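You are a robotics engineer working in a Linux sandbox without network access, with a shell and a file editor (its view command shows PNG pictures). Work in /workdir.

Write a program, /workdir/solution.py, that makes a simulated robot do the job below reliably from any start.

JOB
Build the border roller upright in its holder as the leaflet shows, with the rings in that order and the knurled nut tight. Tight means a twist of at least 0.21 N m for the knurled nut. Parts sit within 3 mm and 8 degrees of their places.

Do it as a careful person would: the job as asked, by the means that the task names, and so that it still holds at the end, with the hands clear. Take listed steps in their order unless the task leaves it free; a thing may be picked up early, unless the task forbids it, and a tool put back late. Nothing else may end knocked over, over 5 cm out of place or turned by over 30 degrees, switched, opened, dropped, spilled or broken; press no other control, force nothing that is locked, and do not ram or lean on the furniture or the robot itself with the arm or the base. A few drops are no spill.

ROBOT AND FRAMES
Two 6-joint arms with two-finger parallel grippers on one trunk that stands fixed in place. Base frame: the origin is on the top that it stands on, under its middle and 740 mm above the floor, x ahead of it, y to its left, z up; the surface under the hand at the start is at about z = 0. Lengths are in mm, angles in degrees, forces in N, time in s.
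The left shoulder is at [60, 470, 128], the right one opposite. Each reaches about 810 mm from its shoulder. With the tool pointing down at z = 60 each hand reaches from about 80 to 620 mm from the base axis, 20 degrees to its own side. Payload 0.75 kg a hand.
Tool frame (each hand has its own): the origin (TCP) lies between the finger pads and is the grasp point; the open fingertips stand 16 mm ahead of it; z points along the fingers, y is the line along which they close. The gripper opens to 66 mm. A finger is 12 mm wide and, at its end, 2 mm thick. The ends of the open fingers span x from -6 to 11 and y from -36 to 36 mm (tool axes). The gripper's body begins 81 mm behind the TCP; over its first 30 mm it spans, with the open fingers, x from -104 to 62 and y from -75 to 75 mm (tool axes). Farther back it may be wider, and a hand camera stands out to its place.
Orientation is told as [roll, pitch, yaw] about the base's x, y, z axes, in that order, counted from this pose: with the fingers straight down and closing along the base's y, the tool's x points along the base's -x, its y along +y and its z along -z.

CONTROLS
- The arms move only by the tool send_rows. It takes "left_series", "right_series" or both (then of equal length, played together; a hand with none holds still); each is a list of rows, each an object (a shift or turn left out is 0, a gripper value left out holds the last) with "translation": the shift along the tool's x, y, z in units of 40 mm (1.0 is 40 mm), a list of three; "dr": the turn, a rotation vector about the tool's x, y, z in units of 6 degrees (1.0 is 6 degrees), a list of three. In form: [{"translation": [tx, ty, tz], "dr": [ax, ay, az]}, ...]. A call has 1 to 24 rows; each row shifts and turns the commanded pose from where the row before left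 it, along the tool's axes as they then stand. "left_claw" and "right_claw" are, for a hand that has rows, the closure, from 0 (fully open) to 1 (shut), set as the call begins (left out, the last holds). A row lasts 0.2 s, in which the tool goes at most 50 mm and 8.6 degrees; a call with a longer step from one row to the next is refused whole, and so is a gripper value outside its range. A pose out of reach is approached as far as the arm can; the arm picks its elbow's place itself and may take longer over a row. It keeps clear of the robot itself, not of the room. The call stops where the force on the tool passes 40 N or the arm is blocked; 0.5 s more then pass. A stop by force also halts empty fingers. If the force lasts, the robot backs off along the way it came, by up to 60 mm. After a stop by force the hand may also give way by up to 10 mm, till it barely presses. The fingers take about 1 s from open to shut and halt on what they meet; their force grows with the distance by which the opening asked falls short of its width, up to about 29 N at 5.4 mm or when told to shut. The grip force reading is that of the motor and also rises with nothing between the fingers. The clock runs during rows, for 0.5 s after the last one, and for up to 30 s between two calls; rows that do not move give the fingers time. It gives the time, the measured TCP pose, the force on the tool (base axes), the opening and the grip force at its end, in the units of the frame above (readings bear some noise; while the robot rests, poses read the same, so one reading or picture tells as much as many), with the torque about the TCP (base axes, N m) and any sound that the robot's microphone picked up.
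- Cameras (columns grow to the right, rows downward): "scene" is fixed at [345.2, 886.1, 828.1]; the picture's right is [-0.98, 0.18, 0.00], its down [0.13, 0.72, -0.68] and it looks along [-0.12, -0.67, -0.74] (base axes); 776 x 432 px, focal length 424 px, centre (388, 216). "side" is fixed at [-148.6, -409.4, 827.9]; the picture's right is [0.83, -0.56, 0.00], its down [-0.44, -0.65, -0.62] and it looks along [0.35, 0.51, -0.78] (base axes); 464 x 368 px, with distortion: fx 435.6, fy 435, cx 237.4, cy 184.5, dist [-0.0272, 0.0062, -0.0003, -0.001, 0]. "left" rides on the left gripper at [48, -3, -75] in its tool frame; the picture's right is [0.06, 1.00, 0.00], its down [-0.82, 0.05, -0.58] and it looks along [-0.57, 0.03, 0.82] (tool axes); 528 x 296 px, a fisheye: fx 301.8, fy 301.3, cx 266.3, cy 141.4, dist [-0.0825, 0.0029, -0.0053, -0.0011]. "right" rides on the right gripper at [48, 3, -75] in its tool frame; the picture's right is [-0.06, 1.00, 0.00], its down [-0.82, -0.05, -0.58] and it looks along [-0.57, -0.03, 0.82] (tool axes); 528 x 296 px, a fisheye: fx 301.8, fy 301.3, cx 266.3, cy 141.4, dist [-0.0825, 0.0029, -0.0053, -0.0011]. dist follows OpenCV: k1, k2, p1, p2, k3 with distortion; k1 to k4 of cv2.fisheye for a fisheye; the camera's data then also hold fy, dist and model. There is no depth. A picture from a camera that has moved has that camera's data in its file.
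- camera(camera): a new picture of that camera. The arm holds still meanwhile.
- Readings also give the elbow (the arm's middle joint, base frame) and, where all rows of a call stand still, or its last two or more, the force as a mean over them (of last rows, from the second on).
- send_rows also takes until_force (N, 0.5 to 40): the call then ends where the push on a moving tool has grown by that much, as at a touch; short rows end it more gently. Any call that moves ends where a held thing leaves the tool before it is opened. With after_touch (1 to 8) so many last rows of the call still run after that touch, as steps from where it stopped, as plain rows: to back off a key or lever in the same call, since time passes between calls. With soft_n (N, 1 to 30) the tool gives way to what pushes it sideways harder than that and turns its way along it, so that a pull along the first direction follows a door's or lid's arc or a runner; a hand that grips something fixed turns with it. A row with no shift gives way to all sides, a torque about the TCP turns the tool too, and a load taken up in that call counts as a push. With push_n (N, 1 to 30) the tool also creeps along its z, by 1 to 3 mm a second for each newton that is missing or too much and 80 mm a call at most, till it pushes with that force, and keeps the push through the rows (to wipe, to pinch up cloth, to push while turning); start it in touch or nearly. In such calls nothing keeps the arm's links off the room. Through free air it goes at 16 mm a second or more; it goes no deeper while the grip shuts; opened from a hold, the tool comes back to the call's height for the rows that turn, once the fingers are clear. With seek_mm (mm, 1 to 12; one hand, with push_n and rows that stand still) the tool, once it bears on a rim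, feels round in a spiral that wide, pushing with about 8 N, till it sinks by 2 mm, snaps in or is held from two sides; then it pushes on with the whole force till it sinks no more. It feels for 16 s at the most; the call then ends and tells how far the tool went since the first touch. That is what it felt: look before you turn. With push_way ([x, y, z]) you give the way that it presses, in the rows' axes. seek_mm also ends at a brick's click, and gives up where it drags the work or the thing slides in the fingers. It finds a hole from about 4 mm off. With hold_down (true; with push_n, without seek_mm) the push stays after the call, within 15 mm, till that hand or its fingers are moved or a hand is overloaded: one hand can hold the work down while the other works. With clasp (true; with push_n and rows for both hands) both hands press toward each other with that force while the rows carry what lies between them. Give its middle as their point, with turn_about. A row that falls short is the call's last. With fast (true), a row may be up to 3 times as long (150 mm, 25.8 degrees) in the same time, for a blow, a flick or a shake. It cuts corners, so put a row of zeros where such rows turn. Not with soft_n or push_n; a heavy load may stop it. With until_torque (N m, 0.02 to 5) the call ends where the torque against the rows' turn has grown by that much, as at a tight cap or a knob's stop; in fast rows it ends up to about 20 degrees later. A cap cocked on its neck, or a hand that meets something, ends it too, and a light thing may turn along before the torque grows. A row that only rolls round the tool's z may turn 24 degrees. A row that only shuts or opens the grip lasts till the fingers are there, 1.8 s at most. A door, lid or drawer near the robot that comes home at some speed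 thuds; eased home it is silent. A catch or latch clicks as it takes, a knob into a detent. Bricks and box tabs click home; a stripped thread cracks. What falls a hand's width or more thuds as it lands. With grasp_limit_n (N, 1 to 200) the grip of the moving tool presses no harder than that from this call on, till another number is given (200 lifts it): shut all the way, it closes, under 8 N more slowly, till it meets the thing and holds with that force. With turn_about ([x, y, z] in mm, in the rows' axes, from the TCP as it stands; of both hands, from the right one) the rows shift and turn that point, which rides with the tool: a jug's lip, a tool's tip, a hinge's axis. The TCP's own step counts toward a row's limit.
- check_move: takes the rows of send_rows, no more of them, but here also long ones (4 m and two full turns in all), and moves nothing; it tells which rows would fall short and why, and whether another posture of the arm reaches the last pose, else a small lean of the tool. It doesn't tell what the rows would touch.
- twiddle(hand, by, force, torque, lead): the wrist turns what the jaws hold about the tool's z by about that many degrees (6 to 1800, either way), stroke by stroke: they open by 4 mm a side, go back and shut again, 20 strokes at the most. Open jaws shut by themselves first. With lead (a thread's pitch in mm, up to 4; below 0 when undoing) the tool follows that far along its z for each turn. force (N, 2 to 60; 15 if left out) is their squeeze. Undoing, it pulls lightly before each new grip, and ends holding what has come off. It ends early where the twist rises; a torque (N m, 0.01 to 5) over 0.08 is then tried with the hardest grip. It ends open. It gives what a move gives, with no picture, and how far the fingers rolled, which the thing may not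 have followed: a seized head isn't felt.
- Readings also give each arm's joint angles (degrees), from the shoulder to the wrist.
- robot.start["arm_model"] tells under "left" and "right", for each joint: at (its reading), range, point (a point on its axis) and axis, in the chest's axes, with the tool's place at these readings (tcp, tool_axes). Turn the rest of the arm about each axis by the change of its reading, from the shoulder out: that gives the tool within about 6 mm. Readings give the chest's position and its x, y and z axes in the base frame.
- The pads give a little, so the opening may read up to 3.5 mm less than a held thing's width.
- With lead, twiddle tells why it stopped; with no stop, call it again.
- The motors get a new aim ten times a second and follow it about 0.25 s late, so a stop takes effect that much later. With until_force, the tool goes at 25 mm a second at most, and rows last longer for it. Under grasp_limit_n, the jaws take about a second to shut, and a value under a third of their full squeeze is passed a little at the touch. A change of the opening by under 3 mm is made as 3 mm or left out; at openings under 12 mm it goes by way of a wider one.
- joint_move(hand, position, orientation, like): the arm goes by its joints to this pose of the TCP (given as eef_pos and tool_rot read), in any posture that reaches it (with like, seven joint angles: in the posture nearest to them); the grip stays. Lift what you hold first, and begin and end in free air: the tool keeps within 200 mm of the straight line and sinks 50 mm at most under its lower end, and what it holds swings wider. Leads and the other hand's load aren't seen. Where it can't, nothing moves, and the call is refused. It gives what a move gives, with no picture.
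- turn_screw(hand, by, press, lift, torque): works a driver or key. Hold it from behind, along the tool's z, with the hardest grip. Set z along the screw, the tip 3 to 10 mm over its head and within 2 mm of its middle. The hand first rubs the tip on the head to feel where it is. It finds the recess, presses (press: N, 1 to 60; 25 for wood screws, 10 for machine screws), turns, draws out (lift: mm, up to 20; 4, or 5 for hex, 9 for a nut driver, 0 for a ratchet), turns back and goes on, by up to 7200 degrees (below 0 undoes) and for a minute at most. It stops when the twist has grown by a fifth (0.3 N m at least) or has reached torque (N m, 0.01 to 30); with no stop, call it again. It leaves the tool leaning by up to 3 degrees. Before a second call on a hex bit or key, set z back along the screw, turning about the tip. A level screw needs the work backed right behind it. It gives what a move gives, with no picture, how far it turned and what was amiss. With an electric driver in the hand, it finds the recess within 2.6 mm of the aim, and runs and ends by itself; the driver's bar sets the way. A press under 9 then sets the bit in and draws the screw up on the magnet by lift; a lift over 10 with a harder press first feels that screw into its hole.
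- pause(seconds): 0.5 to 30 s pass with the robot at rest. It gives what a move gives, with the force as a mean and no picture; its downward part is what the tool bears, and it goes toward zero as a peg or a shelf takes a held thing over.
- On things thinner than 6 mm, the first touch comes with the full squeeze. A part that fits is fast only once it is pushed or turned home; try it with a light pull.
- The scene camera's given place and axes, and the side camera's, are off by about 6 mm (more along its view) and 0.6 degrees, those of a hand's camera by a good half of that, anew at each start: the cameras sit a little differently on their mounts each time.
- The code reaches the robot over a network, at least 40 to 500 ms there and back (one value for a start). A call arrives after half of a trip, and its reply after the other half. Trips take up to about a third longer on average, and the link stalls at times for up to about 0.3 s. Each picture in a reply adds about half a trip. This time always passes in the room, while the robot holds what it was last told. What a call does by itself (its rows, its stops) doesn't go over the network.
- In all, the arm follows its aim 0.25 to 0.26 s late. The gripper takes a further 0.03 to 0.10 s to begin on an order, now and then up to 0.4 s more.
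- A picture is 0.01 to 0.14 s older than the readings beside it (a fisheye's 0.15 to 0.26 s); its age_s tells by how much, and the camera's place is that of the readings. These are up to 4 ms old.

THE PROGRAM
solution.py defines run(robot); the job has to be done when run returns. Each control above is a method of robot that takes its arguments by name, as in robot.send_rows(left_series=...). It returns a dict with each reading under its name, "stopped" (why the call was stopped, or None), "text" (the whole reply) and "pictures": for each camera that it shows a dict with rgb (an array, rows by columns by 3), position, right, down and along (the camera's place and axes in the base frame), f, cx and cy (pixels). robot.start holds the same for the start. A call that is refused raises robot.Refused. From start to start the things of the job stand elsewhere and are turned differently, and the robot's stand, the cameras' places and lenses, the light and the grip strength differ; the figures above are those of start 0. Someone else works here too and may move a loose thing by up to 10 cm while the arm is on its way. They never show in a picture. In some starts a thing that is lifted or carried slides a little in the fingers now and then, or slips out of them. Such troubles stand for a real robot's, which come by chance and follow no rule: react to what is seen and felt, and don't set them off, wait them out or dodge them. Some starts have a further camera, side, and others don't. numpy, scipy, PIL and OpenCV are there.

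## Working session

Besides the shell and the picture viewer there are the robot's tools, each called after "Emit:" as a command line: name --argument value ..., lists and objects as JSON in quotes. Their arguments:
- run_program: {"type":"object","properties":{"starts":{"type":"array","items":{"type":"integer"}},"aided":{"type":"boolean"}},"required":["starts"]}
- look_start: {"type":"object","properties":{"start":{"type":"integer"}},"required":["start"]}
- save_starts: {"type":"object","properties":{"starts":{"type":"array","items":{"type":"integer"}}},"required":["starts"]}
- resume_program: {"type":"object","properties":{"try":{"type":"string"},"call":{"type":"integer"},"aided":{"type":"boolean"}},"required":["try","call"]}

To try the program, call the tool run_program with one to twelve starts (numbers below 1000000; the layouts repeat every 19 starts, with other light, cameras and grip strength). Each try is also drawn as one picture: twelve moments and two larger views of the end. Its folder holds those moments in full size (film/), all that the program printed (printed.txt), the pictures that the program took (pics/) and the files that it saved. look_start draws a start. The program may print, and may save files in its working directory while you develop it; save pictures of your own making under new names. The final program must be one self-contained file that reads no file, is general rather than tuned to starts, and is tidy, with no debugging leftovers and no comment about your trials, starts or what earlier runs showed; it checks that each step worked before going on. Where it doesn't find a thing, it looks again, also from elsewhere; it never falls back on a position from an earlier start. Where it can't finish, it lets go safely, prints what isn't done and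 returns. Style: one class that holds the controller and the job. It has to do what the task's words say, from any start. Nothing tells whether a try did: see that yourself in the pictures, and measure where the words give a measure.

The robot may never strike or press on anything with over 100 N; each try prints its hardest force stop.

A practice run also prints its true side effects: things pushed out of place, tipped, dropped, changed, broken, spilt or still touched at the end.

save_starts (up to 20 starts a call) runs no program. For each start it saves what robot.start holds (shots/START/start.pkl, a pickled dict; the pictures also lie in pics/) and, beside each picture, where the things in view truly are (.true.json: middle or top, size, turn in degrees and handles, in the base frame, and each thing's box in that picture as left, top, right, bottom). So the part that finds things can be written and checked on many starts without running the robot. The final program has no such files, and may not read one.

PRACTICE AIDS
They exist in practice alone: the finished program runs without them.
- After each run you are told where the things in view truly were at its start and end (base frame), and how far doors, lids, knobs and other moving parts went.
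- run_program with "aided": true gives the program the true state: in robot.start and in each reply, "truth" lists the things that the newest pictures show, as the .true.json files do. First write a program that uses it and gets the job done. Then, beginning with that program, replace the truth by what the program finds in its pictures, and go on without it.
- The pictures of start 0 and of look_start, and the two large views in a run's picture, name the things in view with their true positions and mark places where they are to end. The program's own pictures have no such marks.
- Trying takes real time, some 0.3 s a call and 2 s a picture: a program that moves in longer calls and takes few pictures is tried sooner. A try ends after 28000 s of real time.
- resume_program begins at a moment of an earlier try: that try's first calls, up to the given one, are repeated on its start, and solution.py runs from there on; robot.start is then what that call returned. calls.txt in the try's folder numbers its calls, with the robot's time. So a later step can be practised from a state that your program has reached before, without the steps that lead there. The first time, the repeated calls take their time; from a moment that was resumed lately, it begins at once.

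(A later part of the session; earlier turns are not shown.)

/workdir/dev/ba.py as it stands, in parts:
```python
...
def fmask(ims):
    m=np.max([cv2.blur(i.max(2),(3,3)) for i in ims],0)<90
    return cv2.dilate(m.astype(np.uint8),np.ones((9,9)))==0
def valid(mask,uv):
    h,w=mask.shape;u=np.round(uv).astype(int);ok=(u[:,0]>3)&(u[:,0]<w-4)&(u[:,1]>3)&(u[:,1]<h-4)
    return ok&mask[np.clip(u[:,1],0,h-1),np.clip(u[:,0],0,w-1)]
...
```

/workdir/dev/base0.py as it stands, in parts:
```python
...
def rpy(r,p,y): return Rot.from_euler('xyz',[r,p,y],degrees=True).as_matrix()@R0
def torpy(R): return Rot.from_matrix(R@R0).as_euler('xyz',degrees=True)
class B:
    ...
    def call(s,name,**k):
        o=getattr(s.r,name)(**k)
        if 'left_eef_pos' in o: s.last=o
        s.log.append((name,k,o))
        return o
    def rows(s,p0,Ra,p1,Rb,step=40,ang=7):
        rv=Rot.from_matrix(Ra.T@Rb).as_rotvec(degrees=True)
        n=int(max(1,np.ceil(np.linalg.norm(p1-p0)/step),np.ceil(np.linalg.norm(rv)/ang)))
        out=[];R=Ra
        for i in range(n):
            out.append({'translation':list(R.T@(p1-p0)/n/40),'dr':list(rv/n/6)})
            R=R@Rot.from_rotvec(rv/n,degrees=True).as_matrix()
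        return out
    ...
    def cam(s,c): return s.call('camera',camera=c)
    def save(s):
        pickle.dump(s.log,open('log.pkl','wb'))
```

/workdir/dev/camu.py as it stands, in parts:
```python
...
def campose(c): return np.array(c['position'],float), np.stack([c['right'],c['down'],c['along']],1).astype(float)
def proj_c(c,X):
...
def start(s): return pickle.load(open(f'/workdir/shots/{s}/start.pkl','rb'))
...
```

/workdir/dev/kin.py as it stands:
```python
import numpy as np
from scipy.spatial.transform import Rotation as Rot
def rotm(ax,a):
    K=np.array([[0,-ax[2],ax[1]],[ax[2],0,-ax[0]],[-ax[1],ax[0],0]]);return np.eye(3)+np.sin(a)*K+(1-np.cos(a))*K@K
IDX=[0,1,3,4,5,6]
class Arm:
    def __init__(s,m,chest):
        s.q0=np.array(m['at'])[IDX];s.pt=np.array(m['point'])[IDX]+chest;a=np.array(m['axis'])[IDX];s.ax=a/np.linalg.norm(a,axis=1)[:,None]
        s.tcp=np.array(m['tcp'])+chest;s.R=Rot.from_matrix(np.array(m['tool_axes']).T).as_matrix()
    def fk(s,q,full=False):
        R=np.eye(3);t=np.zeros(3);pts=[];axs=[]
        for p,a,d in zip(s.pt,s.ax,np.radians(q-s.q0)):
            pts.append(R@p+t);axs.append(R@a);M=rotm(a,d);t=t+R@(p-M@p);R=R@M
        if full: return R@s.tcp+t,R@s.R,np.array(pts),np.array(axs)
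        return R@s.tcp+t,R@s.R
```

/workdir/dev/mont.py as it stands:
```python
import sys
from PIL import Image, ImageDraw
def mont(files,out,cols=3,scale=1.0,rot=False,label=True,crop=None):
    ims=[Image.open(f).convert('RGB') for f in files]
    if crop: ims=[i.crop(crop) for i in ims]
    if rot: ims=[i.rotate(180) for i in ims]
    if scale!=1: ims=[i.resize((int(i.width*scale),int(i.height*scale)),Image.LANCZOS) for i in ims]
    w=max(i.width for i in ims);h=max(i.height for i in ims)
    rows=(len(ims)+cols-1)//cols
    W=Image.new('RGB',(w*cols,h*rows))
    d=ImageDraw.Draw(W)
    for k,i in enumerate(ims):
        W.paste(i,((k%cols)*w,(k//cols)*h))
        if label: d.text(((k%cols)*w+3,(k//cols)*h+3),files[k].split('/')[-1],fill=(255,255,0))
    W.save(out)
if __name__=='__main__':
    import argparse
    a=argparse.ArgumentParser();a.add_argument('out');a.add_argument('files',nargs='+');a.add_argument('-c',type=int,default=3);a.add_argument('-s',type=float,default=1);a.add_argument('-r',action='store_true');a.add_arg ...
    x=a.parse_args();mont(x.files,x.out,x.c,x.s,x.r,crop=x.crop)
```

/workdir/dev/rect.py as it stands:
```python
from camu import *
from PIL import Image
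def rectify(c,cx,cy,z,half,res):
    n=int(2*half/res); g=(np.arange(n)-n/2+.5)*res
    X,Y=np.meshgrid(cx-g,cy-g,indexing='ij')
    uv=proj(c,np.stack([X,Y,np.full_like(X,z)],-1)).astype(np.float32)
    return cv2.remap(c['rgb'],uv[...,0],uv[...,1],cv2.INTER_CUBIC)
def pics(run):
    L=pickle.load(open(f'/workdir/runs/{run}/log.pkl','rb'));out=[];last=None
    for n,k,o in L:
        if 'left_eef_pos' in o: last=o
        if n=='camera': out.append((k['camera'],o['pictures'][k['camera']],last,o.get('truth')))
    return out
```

```bash
cd /workdir/dev; cat > kfit2.py <<'E'
from ba import *
from kin import *
from base0 import rpy
st=start(10);W=pickle.load(open('/tmp/W2.pkl','rb'));Ps=pics('004_start10')
L=pickle.load(open('/workdir/runs/004_start10/log.pkl','rb'))
np.set_printoptions(linewidth=200,suppress=True,precision=2)
for h in('left','right'):
    X=[];Y=[];RR=[]
    for hh,c,rd,_ in Ps:
        if hh!=h: continue
        pr=np.array(rd[h+'_eef_pos']);Rr=rpy(*rd[h+'_tool_rot']);pc,Rc=campose(c);X.append(np.c_[Rr,np.eye(3)]);Y.append(pc-pr);RR.append(Rr.T@Rc)
    X=np.vstack(X);Y=np.concatenate(Y);x=np.linalg.lstsq(X,Y,rcond=None)[0];print(h,x,(Y-X@x).reshape(-1,3).std(0))
    print(Rot.from_matrix(RR).mean().as_matrix().T.round(4).tolist())
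    cw=x[3:]
    A=Arm(st['arm_model'][h],np.array([0,0,127.9]));V=[v for v in W if v['h']==h]
    # direction of last joint motion from the force reading: tau=J^T F
    for v in V:
        q=np.array(v['rd'][h+'_joint angles'])[IDX];p,R,pts,axs=A.fk(q,True);v['pts'],v['axs'],v['tcp'],v['q']=pts,axs,p,q
        Jt=np.array([np.r_[np.cross(a,p-pp)/1000,a] for pp,a in zip(pts,axs)]);v['fr']=Jt@np.r_[v['rd'][h+'_ft_force'],v['rd'][h+'_torque']]
    print('friction torque',np.array([v['fr'] for v in V])[:10])
    def feats(v,mode):
        pc,Rc=campose(v['c']);pc=pc-cw;pts,axs=v['pts'],v['axs'];J=np.array([np.r_[np.cross(a,pc-p),Rc.T@a*200] for p,a in zip(pts,axs)]).T*np.pi/180
        cols=[J[:,j] for j in range(5)];names=['o1','o2','o3','o4','o5']
        for k in range(3): cols.append(np.r_[Rc[:,k],0,0,0]);names.append('ct%d'%k)
        for k in range(3): cols.append(np.r_[0,0,0,np.eye(3)[k]*200*np.pi/180]);names.append('cr%d'%k)
        ms=[(1,(pts[1]+pts[2])/2,.8),(2,(pts[2]+pts[4])/2,.8),(4,pts[4]+(v['tcp']-pts[4])*.45,.9)]
        tau=[sum(np.cross(c-pts[j],[0,0,-9.81*m/1000])@axs[j] for l,c,m in ms if l>=j) for j in range(6)];v['tau']=np.array(tau)
        if 'k' in mode:
            for j in(1,2,3,4): cols.append(J[:,j]*tau[j]);names.append('k%d'%(j+1))
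        if 'b' in mode:
            for j in(3,4): cols.append(J[:,j]*np.tanh(tau[j]/.03));names.append('b%d'%(j+1))
        if 'f' in mode:
            for j in range(6): cols.append(J[:,j]*v['fr'][j]);names.append('f%d'%(j+1))
        if 't' in mode:
            for k in range(3): cols.append(np.r_[np.eye(3)[k],0,0,0]);names.append('bt%d'%k)
        if 'r' in mode:
            for k in range(2): a=np.eye(3)[k];cols.append(np.r_[np.cross(a,pc-pts[0]),Rc.T@a*200]*np.pi/180);names.append('br%d'%k)
        if 'g' in mode:
            for j in range(6): cols.append(J[:,j]*(v['q'][j]-60)/100);names.append('g%d'%(j+1))
        y=np.r_[v['p']-pc,Rot.from_matrix(Rc.T@v['R']).as_rotvec()*200]
        return np.array(cols).T,y,names,J
    for mode in ('','k','t','kt','ktr','ktb','ktf','ktg'):
        X=[];Y=[]
        for v in V:
            F,y,names,J=feats(v,mode);Cv=np.linalg.inv(v['N'])*.25**2*4+np.eye(6)*.1**2;L=np.linalg.cholesky(np.linalg.inv(Cv)).T;X.append(L@F);Y.append(L@y)
        X=np.vstack(X);Y=np.concatenate(Y);x=np.linalg.solve(X.T@X+np.eye(X.shape[1])*.05,X.T@Y)
        r=np.array([feats(v,mode)[1]-feats(v,mode)[0]@x for v in V]);r[:,3:]*=180/np.pi/200
        print(mode,'chi',np.sqrt(np.mean((X@x-Y)**2)).round(2),'rms',r.std(0),' '.join(f'{n}={a:.2f}' for n,a in zip(names,x)))
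E
python3 kfit2.py
```

```text
left [ 47.88  -2.91 -74.43  -0.49  -0.02  -0.54] [0.18 0.14 0.16]
[[0.0596, 0.9982, 0.0002], [-0.8166, 0.0489, -0.5751], [-0.5741, 0.0341, 0.8181]]
friction torque [[ 1.3   0.72 -2.65 -0.06 -2.62  0.06]
 [ 0.62  1.05 -2.33  0.07 -1.32  0.03]
 [-0.05  0.86 -2.04  0.12 -1.07  0.16]
 [-0.3   1.05  3.5   0.49  2.32  0.  ]
 [ 0.17  0.51 -1.74 -0.02 -1.59  0.01]
 [ 0.5   0.15 -2.77 -0.18 -1.73  0.04]
 [ 0.19  1.85  2.55 -0.14  0.94 -0.11]
 [-0.23  0.59  3.12 -0.04  2.16 -0.01]
 [ 0.21  0.54  1.24  0.19  1.01  0.02]
 [-0.4  -1.67 -0.88 -0.29  0.3  -0.  ]]
 chi 2.47 rms [0.82 0.75 0.61 0.16 0.2  0.12] o1=-1.12 o2=0.09 o3=-0.32 o4=1.01 o5=2.04 ct0=2.41 ct1=2.41 ct2=6.16 cr0=-0.29 cr1=-0.36 cr2=1.13
k chi 2.21 rms [0.78 0.74 0.44 0.14 0.19 0.11] o1=-1.14 o2=0.65 o3=0.26 o4=1.05 o5=2.00 ct0=2.38 ct1=2.93 ct2=5.05 cr0=-0.39 cr1=-0.35 cr2=1.12 k2=-0.05 k3=-0.15 k4=-0.44 k5=-0.41
t chi 1.65 rms [0.57 0.39 0.47 0.09 0.08 0.07] o1=-0.38 o2=-0.09 o3=0.03 o4=0.97 o5=1.93 ct0=1.28 ct1=2.52 ct2=6.59 cr0=-0.25 cr1=-0.12 cr2=0.42 bt0=6.93 bt1=1.97 bt2=0.87
kt chi 1.48 rms [0.56 0.37 0.4  0.08 0.08 0.07] o1=-0.40 o2=0.22 o3=0.82 o4=1.00 o5=1.96 ct0=1.37 ct1=3.16 ct2=5.32 cr0=-0.32 cr1=-0.14 cr2=0.43 k2=-0.03 k3=-0.22 k4=-0.36 k5=-0.24 bt0=6.82 bt1=1.97 bt2=-0.27
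ktr chi 1.45 rms [0.61 0.4  0.36 0.09 0.09 0.06] o1=-0.42 o2=0.61 o3=0.82 o4=0.97 o5=1.94 ct0=1.38 ct1=3.05 ct2=5.55 cr0=-0.28 cr1=-0.14 cr2=0.46 k2=-0.03 k3=-0.23 k4=-0.22 k5=-0.13 bt0=6.65 bt1=1.70 bt2=0.07 br0=-0.39 br1=-0.07
ktb chi 1.47 rms [0.56 0.36 0.4  0.08 0.08 0.07] o1=-0.41 o2=0.26 o3=0.76 o4=0.99 o5=1.96 ct0=1.38 ct1=3.20 ct2=5.23 cr0=-0.32 cr1=-0.14 cr2=0.43 k2=-0.03 k3=-0.21 k4=-0.48 k5=-0.33 b4=0.03 b5=0.02 bt0=6.72 bt1=2.03 bt2=-0.29
ktf chi 1.43 rms [0.56 0.35 0.4  0.08 0.09 0.07] o1=-0.41 o2=0.23 o3=0.73 o4=0.99 o5=2.00 ct0=1.43 ct1=3.19 ct2=5.29 cr0=-0.33 cr1=-0.15 cr2=0.44 k2=-0.03 k3=-0.21 k4=-0.41 k5=-0.32 f1=-0.01 f2=-0.00 f3=-0.00 f4=-0.07 f5=-0.01 f6=0.02 bt0=6.63 bt1=1.97 bt2=-0.44
ktg chi 1.33 rms [0.51 0.38 0.38 0.08 0.09 0.08] o1=-0.34 o2=0.68 o3=0.54 o4=0.57 o5=1.89 ct0=1.25 ct1=3.42 ct2=4.42 cr0=-0.28 cr1=-0.15 cr2=0.44 k2=-0.06 k3=-0.18 k4=-0.87 k5=-0.16 bt0=6.81 bt1=2.61 bt2=-0.15 g1=-0.62 g2=0.00 g3=-0.18 g4=-0.70 g5=-0.07 g6=-0.04
right [ 47.93   2.85 -74.56  -1.13   1.09  -0.05] [0.11 0.16 0.13]
[[-0.0601, 0.9982, 0.0002], [-0.8167, -0.049, -0.5749], [-0.5739, -0.0347, 0.8182]]
friction torque [[ 0.4  -0.29 -4.38 -0.15 -3.14  0.01]
 [-0.67  0.6   2.46 -0.37  2.19 -0.01]
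 [ 1.7  -0.82 -4.21 -0.01 -3.65 -0.02]
 [-1.01 -1.46 -5.46  0.03 -4.95 -0.03]
 [-0.32  0.04 -3.83  0.12 -2.91  0.01]
 [ 0.25  1.41  4.34 -0.25  3.32 -0.06]
 [ 0.3   0.57 -1.85  0.16 -1.75  0.04]
 [-0.08  2.54  1.25 -0.07 -0.67 -0.02]
 [ 1.82  0.88  3.72 -0.15  3.67  0.01]
 [ 0.97  0.21  1.08  0.18  1.77 -0.01]]
 chi 2.29 rms [0.55 0.46 0.52 0.14 0.12 0.08] o1=-1.20 o2=-0.46 o3=0.38 o4=3.33 o5=0.02 ct0=0.11 ct1=-1.30 ct2=1.75 cr0=0.01 cr1=1.12 cr2=-1.63
k chi 1.67 rms [0.56 0.54 0.36 0.1  0.14 0.07] o1=-1.19 o2=-0.99 o3=0.31 o4=3.31 o5=-0.03 ct0=0.27 ct1=-1.52 ct2=2.16 cr0=0.02 cr1=1.10 cr2=-1.61 k2=0.05 k3=0.05 k4=0.33 k5=-0.19
t chi 1.37 rms [0.33 0.4  0.34 0.09 0.11 0.07] o1=-0.96 o2=-0.11 o3=-0.01 o4=3.28 o5=-0.04 ct0=0.65 ct1=-1.13 ct2=1.35 cr0=0.01 cr1=0.99 cr2=-1.41 bt0=0.55 bt1=-2.80 bt2=0.52
kt chi 1.32 rms [0.34 0.43 0.34 0.08 0.11 0.06] o1=-0.95 o2=-0.27 o3=-0.10 o4=3.28 o5=-0.06 ct0=0.66 ct1=-1.25 ct2=1.64 cr0=0.01 cr1=0.99 cr2=-1.40 k2=0.01 k3=0.05 k4=0.19 k5=-0.09 bt0=0.74 bt1=-2.52 bt2=0.59
ktr chi 1.25 rms [0.36 0.39 0.35 0.08 0.1  0.06] o1=-0.92 o2=0.61 o3=-0.18 o4=3.28 o5=-0.09 ct0=0.66 ct1=-1.30 ct2=1.66 cr0=0.03 cr1=0.99 cr2=-1.36 k2=0.00 k3=0.06 k4=0.36 k5=-0.04 bt0=1.17 bt1=-2.39 bt2=1.07 br0=0.63 br1=-0.40
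ktb chi 1.3 rms [0.34 0.41 0.33 0.08 0.11 0.06] o1=-0.96 o2=-0.26 o3=-0.27 o4=3.28 o5=-0.06 ct0=0.66 ct1=-1.26 ct2=1.65 cr0=0.01 cr1=0.99 cr2=-1.41 k2=0.01 k3=0.10 k4=0.23 k5=0.06 b4=-0.01 b5=-0.03 bt0=0.65 bt1=-2.53 bt2=0.67
ktf chi 1.27 rms [0.34 0.43 0.33 0.08 0.11 0.06] o1=-0.94 o2=-0.30 o3=-0.07 o4=3.27 o5=-0.05 ct0=0.68 ct1=-1.27 ct2=1.66 cr0=0.03 cr1=0.98 cr2=-1.39 k2=0.01 k3=0.04 k4=0.24 k5=-0.03 f1=0.01 f2=0.01 f3=-0.00 f4=0.04 f5=0.00 f6=-0.27 bt0=0.81 bt1=-2.59 bt2=0.61
ktg chi 1.21 rms [0.34 0.37 0.3  0.08 0.11 0.06] o1=-0.94 o2=-0.19 o3=-0.75 o4=3.41 o5=0.12 ct0=0.75 ct1=-0.84 ct2=0.86 cr0=0.00 cr1=0.97 cr2=-1.38 k2=0.02 k3=0.15 k4=0.23 k5=-0.83 bt0=0.40 bt1=-3.41 bt2=0.20 g1=-0.24 g2=-0.23 g3=0.01 g4=0.22 g5=-0.50 g6=0.02
```

```bash
cd /workdir/dev; cat >> kin.py <<'E'
    def ik(s,p,R,q):
        q=np.array(q,float)
        for _ in range(60):
            a,Ra,pts,axs=s.fk(q,True);e=np.r_[p-a,Rot.from_matrix(R@Ra.T).as_rotvec()*200]
            if np.abs(e).max()<.005: break
            J=np.c_[np.cross(axs,a-pts),axs*200].T
            d=np.degrees(np.linalg.solve(J.T@J+np.eye(6)*1,J.T@e));q+=d*min(1,20/np.abs(d).max())
        return q
E
cat > e4.py <<'E'
def run(robot):
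    b=B(robot)
    A={h:Arm(robot.start['arm_model'][h],np.array([0,0,127.9])) for h in('left','right')}
    rng=np.random.default_rng(1)
    rec=[]
    def Q(h): return np.array(b.last[h+'_joint angles'])[IDX]
    def jm(h,q):
        p,R=A[h].fk(q);t=b.last['clock']
        o=b.call('joint_move',hand=h,position=list(p),orientation=list(torpy(R)),like=list(np.insert(q,2,0)))
        b.cmd[h]=(p,R);print('jm',np.round(q,1),np.round(Q(h)-q,1),round(o['clock']-t,1),o['stopped'],[l for l in o['text'].split('\n') if not l.startswith(('left','right','chest','clock'))])
    def rw(h,q):
        p,R=A[h].fk(q);rows=b.rows(*b.cmd[h],p,R,20,4)+[{}]
        b.call('send_rows',**{h+'_series':rows});b.cmd[h]=(p,R)
    jm('right',np.array([0,0,90,0,90,0.]))
    for h in('left','right'):
      for P,pit,yaw in (([330,0,190],-20,-60),([250,150,120],-20,-60),([150,250,60],0,0),([400,-20,70],-20,-50),([330,0,183],0,-60),([330,330,100],-20,30)):
        sg=1 if h=='left' else -1
        q0=A[h].ik(np.array(P)*[1,sg,1],rpy(0,pit,yaw*sg),[50,20,60,0,80,0]);jm(h,q0+[0,-12,0,0,0,0]);jm(h,q0);q=q0.copy()
        for k in range(24):
            old=Q(h);qo=q.copy()
            q=q0+rng.uniform(-1,1,6)*[2,2,2,3,3,3] if k%3==0 else q+rng.uniform(-1,1,6)*.5
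            rw(h,q);rec.append((h,qo,q,old,Q(h),b.last))
        jm(h,q0+[0,-12,0,0,0,0])
      jm(h,np.array([0,0,90,0,90,0.]))
    pickle.dump(rec,open('rec.pkl','wb'))
    # pictures of the left gripper
    for yaw in(0,-90,-45,90):
        jm('left',A['left'].ik(np.array([280,120,140.]),rpy(0,0,yaw),[50,20,60,0,80,50+yaw]))
        jm('right',A['right'].ik(np.array([280,-60,230.]),rpy(0,-55,90),[50,20,60,0,40,0]))
        b.call('pause',seconds=.5);b.cam('right')
        if yaw==0:
            b.call('send_rows',left_series=[{}]*6,left_claw=1);b.cam('right');b.cam('left')
            b.call('send_rows',left_series=[{}]*6,left_claw=0)
    b.save()
E
cat base0.py kin.py e4.py > ../solution.py
```

```text
(no output)
```

Emit:
run_program --starts '[10]' --aided true

```text
start 10: the program ran to its end; ended at 367 s after 347 calls; force stops 0; side effects: none; picture: runs/005_start10/film.png
truly, at the start (base frame, mm): spindle middle [544.0, 226.0, 79.0], turned 119.0 degrees; end disc middle [461.0, -341.0, 5.0], turned -123.0 degrees; dot ring middle [250.0, 300.0, 8.0], turned 91.0 degrees; spacer middle [403.0, -54.0, 5.0], turned 88.0 degrees; diamond ring middle [323.0, -155.0, 8.0], turned 157.0 degrees; spacer middle [407.0, -153.0, 5.0], turned 39.0 degrees; bar ring middle [246.0, 76.0, 8.0], turned 174.0 degrees; spacer middle [378.0, 300.0, 5.0], turned -125.0 degrees; cross ring middle [175.0, 171.0, 8.0], turned 157.0 degrees; end disc middle [199.0, -68.0, 5.0], turned -50.0 degrees; knurled nut middle [287.0, -260.0, 6.0], turned -42.0 degrees; spindle block middle [410.0, 150.0, 16.0], turned -90.0 degrees; leaflet middle [630.0, -71.0, 133.0], turned -83.0 degrees
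truly, at the end (base frame, mm): spindle middle [544.0, 226.0, 79.0], turned 119.0 degrees; end disc middle [461.0, -341.0, 5.0], turned -123.0 degrees; dot ring middle [250.0, 300.0, 8.0], turned 91.0 degrees; spacer middle [403.0, -54.0, 5.0], turned 88.0 degrees; diamond ring middle [323.0, -155.0, 8.0], turned 157.0 degrees; spacer middle [407.0, -153.0, 5.0], turned 39.0 degrees; bar ring middle [246.0, 76.0, 8.0], turned 174.0 degrees; spacer middle [378.0, 300.0, 5.0], turned -125.0 degrees; cross ring middle [175.0, 171.0, 8.0], turned 157.0 degrees; end disc middle [199.0, -68.0, 5.0], turned -50.0 degrees; knurled nut middle [287.0, -260.0, 6.0], turned -42.0 degrees; spindle block middle [410.0, 150.0, 16.0], turned -90.0 degrees; leaflet middle [630.0, -71.0, 133.0], turned -83.0 degrees
.9  0.1  0.2  0.1 -0. ] 1.0 None []
jm [ 0.  0. 90.  0. 90.  0.] [ 0.2  0.1  1.1 -0.3 -0.4  0.4] 1.8 None []
jm [60.1 11.4 67.  -0.  69.7  0.1] [-0.   0.2  1.1 -0.1  0.2  0.2] 1.9 None []
jm [60.1 23.4 67.  -0.  69.7  0.1] [-0.   0.5  0.6 -0.2  0.2  0.2] 1.0 None []
jm [60.1 11.4 67.  -0.  69.7  0.1] [ 0.2  1.7  0.4 -0.2 -0.1  0.2] 0.9 None []
jm [ 59.1 -17.4 119.9   0.4  45.5  -1.1] [ 0.1  1.1 -0.   0.3  0.5 -0.2] 1.8 None []
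jm [ 59.1  -5.4 119.9   0.4  45.5  -1.1] [-0.   0.   0.1  0.1  0.3 -0.2] 1.0 None []
jm [ 59.1 -17.4 119.9   0.4  45.5  -1.1] [ 0.2  1.2 -0.  -0.2  0.1  0.2] 1.0 None []
jm [ 6.770e+01 -2.450e+01  1.379e+02  1.000e-01  5.460e+01  6.770e+01] [-0.1  0.8 -0.  -0.1 -0.2 -0.3] 1.7 None []
jm [ 6.770e+01 -1.250e+01  1.379e+02  1.000e-01  5.460e+01  6.770e+01] [-0.1 -0.2  0.1  0.   0.  -0.3] 1.0 None []
jm [ 6.770e+01 -2.450e+01  1.379e+02  1.000e-01  5.460e+01  6.770e+01] [-0.1  0.9 -0.   0.3  0.3 -0.1] 1.0 None []
jm [55.9 27.2 63.4 -2.4 57.6  6.8] [ 0.2  0.   1.5 -0.  -0.2  0.3] 2.2 None []
jm [55.9 39.2 63.4 -2.4 57.6  6.8] [ 0.1  0.3  0.8  0.1 -0.   0.1] 1.0 None []
jm [55.9 27.2 63.4 -2.4 57.6  6.8] [ 0.2  1.9  1.  -0.2 -0.2  0.1] 1.0 None []
jm [6.010e+01 3.300e+01 2.850e+01 0.000e+00 1.065e+02 1.000e-01] [-0.2  0.4  1.2 -0.1 -0.4  0.3] 1.7 None []
jm [6.010e+01 4.500e+01 2.850e+01 0.000e+00 1.065e+02 1.000e-01] [-0.1  0.4  0.6 -0.1  0.1  0.1] 1.0 None []
jm [6.010e+01 3.300e+01 2.850e+01 0.000e+00 1.065e+02 1.000e-01] [-0.2  2.4  0.1 -0.   0.2  0.1] 1.0 None []
jm [ 39.5 -21.1 128.2 -22.7  55.9  81.5] [ 0.1  0.9  0.1  0.3 -0.1 -0.3] 2.7 None []
jm [ 39.5  -9.1 128.2 -22.7  55.9  81.5] [-0.  -0.1  0.2  0.2 -0.1  0.1] 1.0 None []
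jm [ 39.5 -21.1 128.2 -22.7  55.9  81.5] [ 0.2  1.2 -0.2 -0.1  0.  -0. ] 1.0 None []
jm [ 0.  0. 90.  0. 90.  0.] [ 0.2  0.1  1.1 -0.1 -0.4  0.1] 1.8 None []
jm [57.8 12.2 91.1  0.  76.7 57.8] [-0.   0.2  0.1  0.1  0.2 -0.2] 1.9 None []
jm [ 48.2  -3.1 109.8  55.5  41.4 -74.7] [-0.1  1.5 -0.1 -0.8  0.5  0.6] 1.9 None []
jm [ 57.9  12.2  91.1  -0.   76.8 -32.2] [-0.1  0.4  0.2  0.1  0.   0.3] 1.9 None []
jm [ 48.2  -3.1 109.8  55.5  41.4 -74.7] [-0.1  1.3  0.1 -0.7  0.4  0.6] 0.9 None []
jm [57.8 12.2 91.1  0.  76.8 12.8] [0.1 0.5 0.3 0.1 0.2 0.1] 1.4 None []
jm [ 48.2  -3.1 109.8  55.5  41.4 -74.7] [-0.   1.2  0.1 -0.7  0.4  0.6] 1.0 None []
jm [ 57.8  12.1  91.2   0.   76.7 147.8] [ 0.1  0.6  0.3  0.1 -0.1 -0.5] 2.6 None []
jm [ 48.2  -3.1 109.8  55.5  41.4 -74.7] [-0.   1.1  0.2 -0.7  0.3  0.6] 0.7 None []
```

```bash
cd /workdir/dev; cat > fr.py <<'E'
from camu import *
from kin import *
np.set_printoptions(linewidth=200,suppress=True,precision=2)
rec=pickle.load(open('../runs/005_start10/rec.pkl','rb'));st=start(10)
from PIL import Image,ImageDraw
W=Image.new('RGB',(1500,1000),'white');d=ImageDraw.Draw(W)
cols=['red','green','blue','orange','purple','black']
for j in range(6):
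    ox,oy=(j%3)*500+250,(j//3)*500+250
    d.line((ox-240,oy,ox+240,oy),'gray');d.line((ox,oy-240,ox,oy+240),'gray');d.text((ox-240,oy-240),'joint %d: x=cmd-old read (50px/deg), y=read-cmd (100px/deg)'%(j+1),'black')
    for k,(h,qo,q,old,new,o) in enumerate(rec):
        x=(q-old)[j];y=(new-q)[j]+np.random.uniform(-.03,.03);c=cols[(k//24)%6]
        if h=='left': d.ellipse((ox+x*50-2,oy-y*100-2,ox+x*50+2,oy-y*100+2),c)
        else: d.rectangle((ox+x*50-2,oy-y*100-2,ox+x*50+2,oy-y*100+2),outline=c)
W.save('/tmp/m.png')
E
python3 fr.py; cd ../runs/005_start10/pics; python3 ../../../dev/mont.py /tmp/m2.png $(ls *.png | grep -v ^000) -r
```

```text
(no output)
```

View /tmp/m.png

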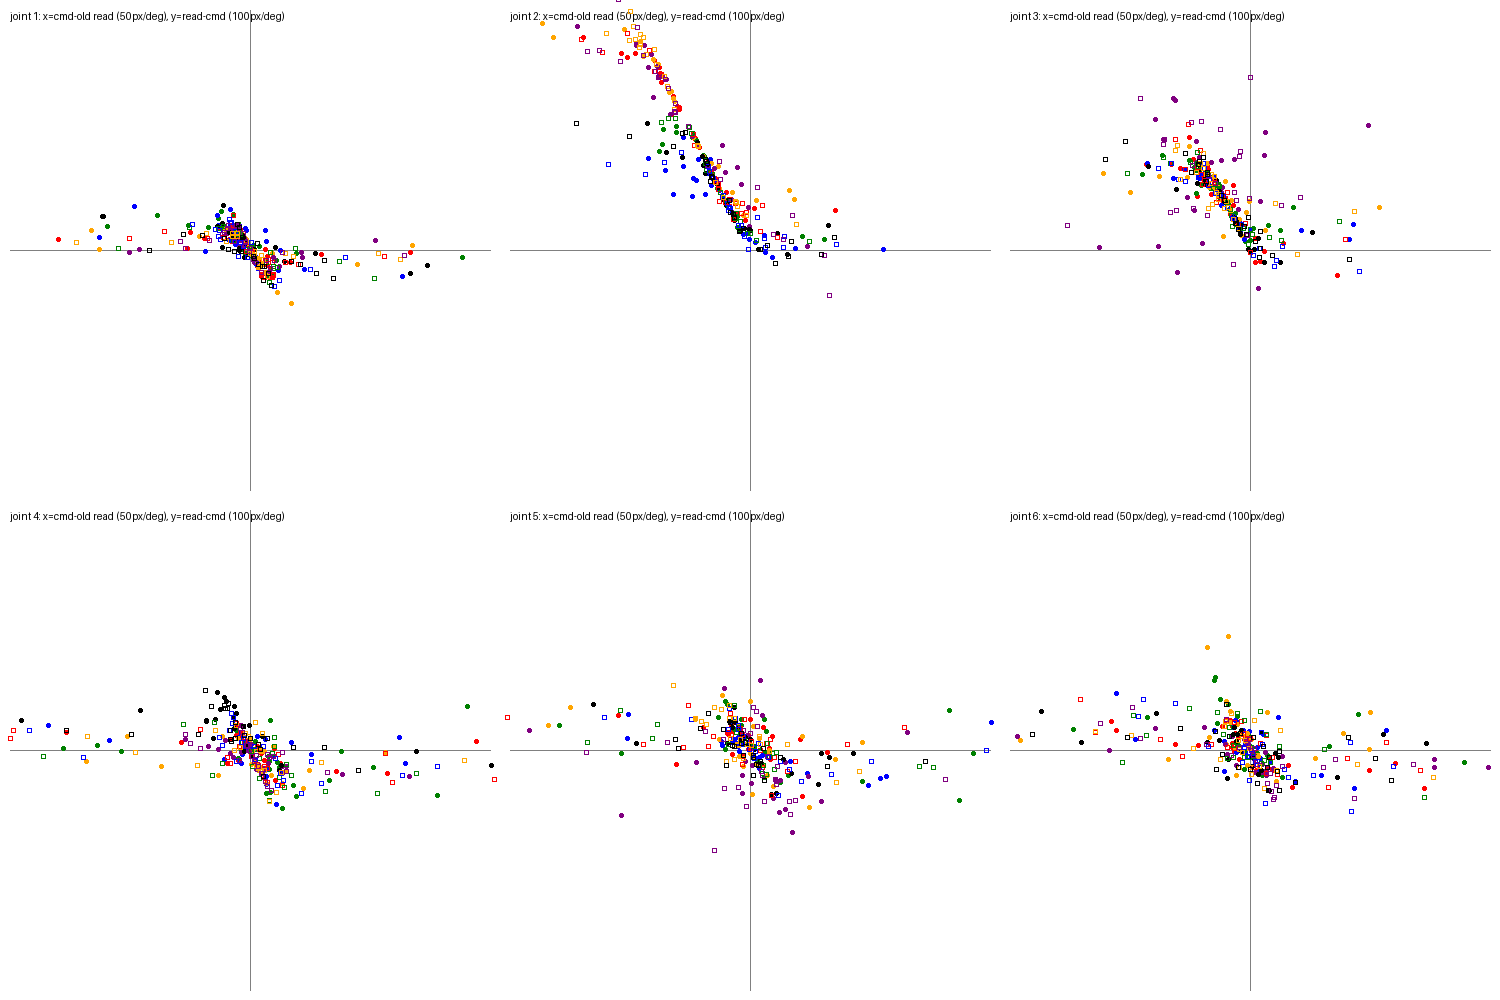

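View /tmp/m2.png

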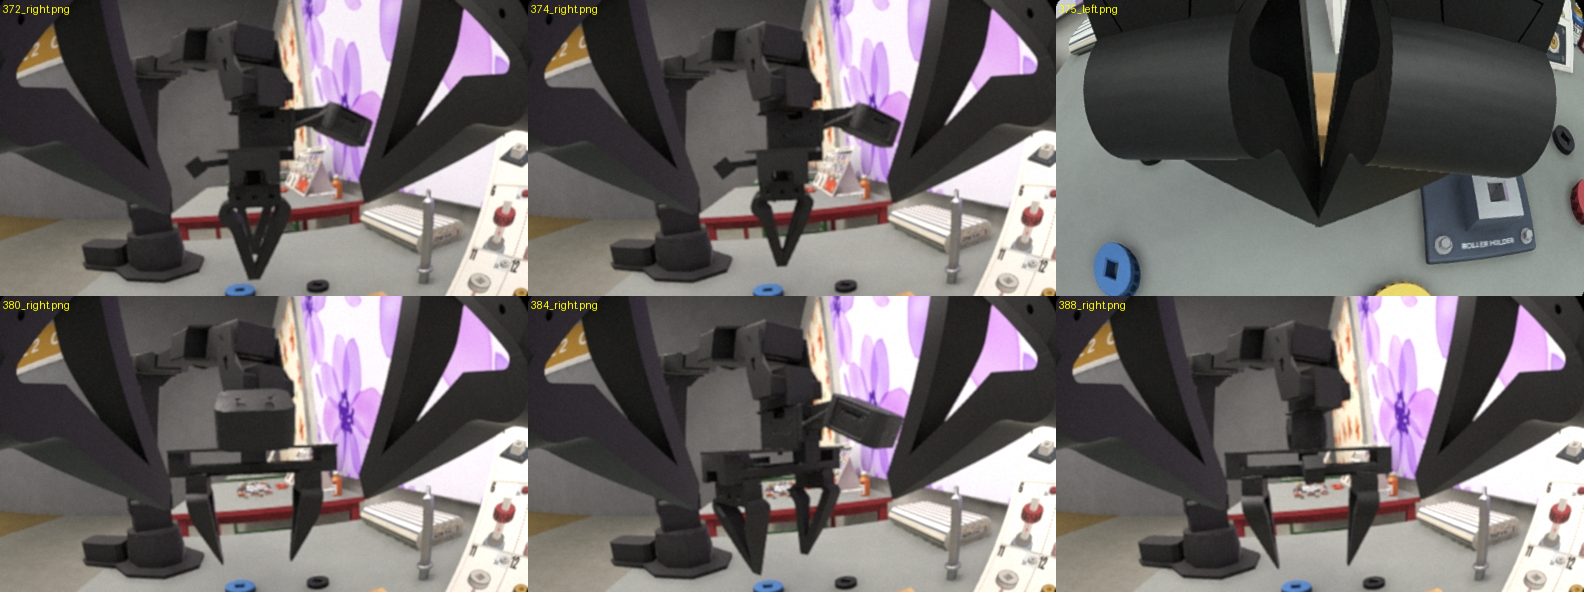

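```bash
cd /workdir/dev; cat > grip.py <<'E'
from rect import *
from kin import *
st=start(10);P=pics('005_start10')
cal={'left':([-.38,-.09,.03,.97,1.93,0],[1.28,2.52,6.59],[-.25,-.12,.42],[6.93,1.97,.87]),'right':([-.96,-.11,-.01,3.28,-.04,0],[.65,-1.13,1.35],[.01,.99,-1.41],[.55,-2.8,.52])}
M={'left':np.array([[0.0596, 0.9982, 0.0002], [-0.8166, 0.0489, -0.5751], [-0.5741, 0.0341, 0.8181]]).T,'right':np.array([[-0.0601, 0.9982, 0.0002], [-0.8167, -0.049, -0.5749], [-0.5739, -0.0347, 0.8182]]).T}
A={h:Arm(st['arm_model'][h],np.array([0,0,127.9])) for h in cal}
def tool(h,rd):
    p,R=A[h].fk(np.array(rd[h+'_joint angles'])[IDX]+cal[h][0]);return p+cal[h][3],R
ims=[]
for k,ax in((1,0),(3,1),(5,1)):
    h,c,rd,_=P[k];p,R=tool('right',rd);Rc=R@M['right'];pc=p+R@[48,3,-74.5]+Rc@cal['right'][1];Rc=Rc@Rot.from_rotvec(cal['right'][2],degrees=True).as_matrix()
    p,R=tool('left',rd);u=np.arange(-120,120,.45);z=np.arange(-260,40,.45);U,Z=np.meshgrid(u,z)
    X=p+U[...,None]*R[:,ax]+Z[...,None]*R[:,2];uv=proj_c(c,(X-pc)@Rc).astype(np.float32)
    im=cv2.remap(c['rgb'],uv[...,0],uv[...,1],cv2.INTER_CUBIC);im=((im/255.)**.55*255).astype(np.uint8)
    for g in range(-260,41,20): y=int((g+260)/.45);cv2.line(im,(0,y),(600,y),(255,255,0) if g else(255,0,0),1);cv2.putText(im,str(g),(0,y),0,.4,(255,255,255))
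    for g in range(-120,121,20): y=int((g+120)/.45);cv2.line(im,(y,0),(y,700),(255,255,0) if g else(255,0,0),1);cv2.putText(im,str(g),(y,12),0,.4,(255,255,255))
    ims.append(im);print('camera in tool frame',(pc-p)@R)
Image.fromarray(np.hstack(ims)).save('/tmp/m.png')
E
python3 grip.py
```

```text
camera in tool frame [   6.9886521  -274.85014459  -96.46991374]
camera in tool frame [-275.17676663  -10.06335036  -98.09891969]
camera in tool frame [ 274.74667661    5.9711051  -100.78883819]
```

View /tmp/m.png

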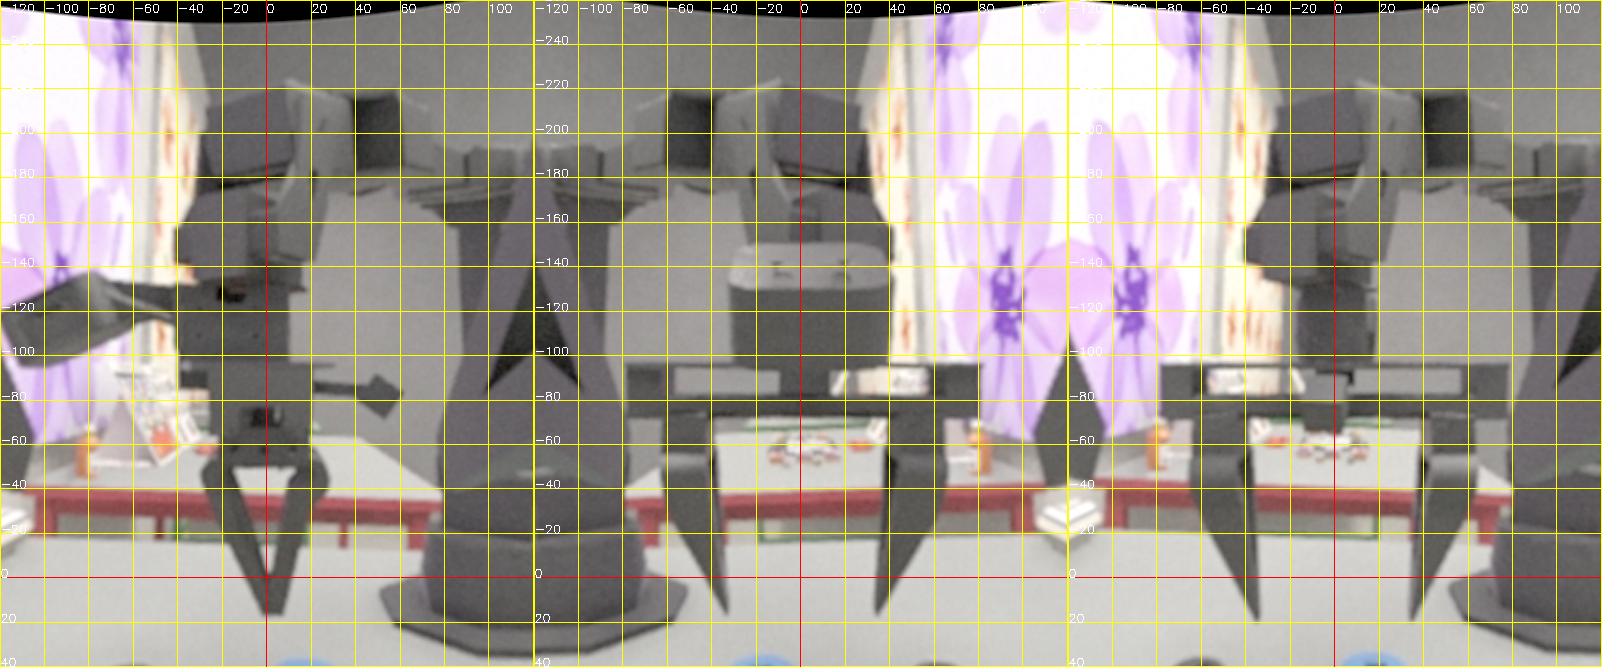

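```bash
mkdir -p /workdir/src && cd /workdir/dev; cat > cover.py <<'E'
from rect import *
from ba import fmask,valid
def spin(i,a):
    a=np.radians(a);c,s=np.cos(a),np.sin(a);R=np.eye(3);j,k=(i+1)%3,(i+2)%3;R[j,j]=R[k,k]=c;R[k,j]=s;R[j,k]=-s;return R
def fk(s,q):
    t=spin(2,s*q[0]);u=t@spin(1,q[1]+11.227);f=t@spin(1,q[1]+q[2]);R=f@spin(2,s*q[3])@spin(1,q[4])@spin(2,s*q[5])
    return np.array([60,-470*s,127.9])+305.85*u[:,2]+300*f[:,2]+199.74*R[:,2],R
Ps=pics('004_start10');mask=fmask([c['rgb'] for h,c,_,_ in Ps if h=='left']);c=Ps[0][1]
M=np.array([[0.0596, 0.9982, 0.0002], [-0.8166, 0.0489, -0.5751], [-0.5741, 0.0341, 0.8181]]).T
mask=cv2.erode(mask.astype(np.uint8),np.ones((41,41)),borderValue=0)>0
X,Y=np.meshgrid(np.arange(0,581,15),np.arange(-60,661,15),indexing='ij');P=np.stack([X,Y,0*X+10],-1).reshape(-1,3)
want=(np.hypot(P[:,0]-60,P[:,1]-470)>135)&(np.hypot(P[:,0],P[:,1])>85)&((P[:,1]<480)|(P[:,0]>100))
C=[]
for q1 in range(-60,111,10):
  for q2 in(-45,-30,-15,0,15):
    for q23 in(50,60,70,80):
      for tilt in(-10,5,20,35):
        for q6 in(-160,-90,-45,0,45,90,160):
            q=[q1,q2,q23-q2,0,180+tilt-q23,q6]
            if q[4]>122: continue
            p,R=fk(-1,q)
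            if not 305<p[2]<345 or p[0]<40 or np.hypot(p[0],p[1])<170: continue
            pc=p+R@[48,-3,-74.5];d=P-pc;Xc=d@(R@M);ok=valid(mask,proj_c(c,Xc))&(Xc[:,2]>0)&(-d[:,2]/np.linalg.norm(d,axis=1)>np.cos(np.radians(42)))
            C.append((q,ok,p))
print(len(C));OK=np.array([x[1] for x in C])&want
for n in(7,9):
    sel=list(np.random.default_rng(0).integers(len(C),size=n));val=np.array([0,1,1.4,1.5]+[1.5]*20)
    for it in range(6):
        for i in range(n):
            cnt=OK[sel[:i]+sel[i+1:]].sum(0);sel[i]=int(np.argmax(OK@(val[cnt+1]-val[cnt])))
    cnt=OK[sel].sum(0);print(n,[(cnt[want]>=k).mean().round(2) for k in(1,2,3)])
    for i in sorted(sel): print('  ',C[i][0],C[i][2].round())
    for row in np.where(want,cnt,-1).reshape(X.shape)[::-3,::-1]: print(''.join(' ' if v<0 else '.' if v==0 else str(v) for v in row))
E
python3 cover.py
```

```text
959
7 [np.float64(0.96), np.float64(0.63), np.float64(0.16)]
   [-30, -15, 85, 0, 115, -45] [272. 592. 337.]
   [10, -15, 85, 0, 100, 160] [352. 419. 339.]
   [40, -15, 85, 0, 115, 45] [247. 313. 337.]
   [40, 0, 70, 0, 100, -160] [348. 228. 334.]
   [40, 15, 55, 0, 115, 0] [366. 213. 306.]
   [50, 15, 55, 0, 115, 0] [317. 164. 306.]
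   [60, -15, 85, 0, 115, -45] [182. 258. 337.]
111111111111111111111111.......11111112222221....
111111121111233334333222211112322221122222222221.
1222212222333222223333333221232222233222222222222
.111123332223333332111112333332223332222222221111
.111111122222332111222222111233333322222111111111
111111122222223222222112222222224322221111111221.
1111122222222222222222333333343332234443332222221
1222222222222333333312222233233322221223211111231
2222222211111111111111222222223333322222222222222
11111111           111111111222222322211112233221
11111                1111112222222211111111122221
                      11111222222222111111     11
                      ..112211112221111          
9 [np.float64(0.98), np.float64(0.82), np.float64(0.4)]
   [-10, 0, 70, 0, 100, 160] [430. 535. 334.]
   [0, -15, 85, 0, 115, 45] [304. 470. 337.]
   [30, -15, 85, 0, 100, -160] [317. 322. 339.]
   [30, -15, 85, 0, 100, 160] [317. 322. 339.]
   [30, -15, 85, 0, 115, 45] [272. 348. 337.]
   [40, 0, 70, 0, 115, 0] [308. 262. 332.]
   [50, 0, 70, 0, 100, -160] [302. 182. 334.]
   [50, 0, 70, 0, 115, -45] [268. 222. 332.]
   [50, 15, 55, 0, 115, 0] [317. 164. 306.]
.11111211111..111112222212112322222211211111.....
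111111113333442112222233311123222221122222211111.
1111122333234444311123332111122222122222222221111
2222222333333345555552221333333333222222222222211
3333333323333322332344444222234442223333333311112
3333333333345533333222212223334444444433333333221
1222333333333322233333332222334444443333332222211
1223444443333321122222223333333233322334332222211
2244444322222221222223332222334332233331332222222
33232222           332222222223333333122223322222
12111                2222222223222221111132233321
                      22222223331122111111     11
                      2222222333211.111          
```

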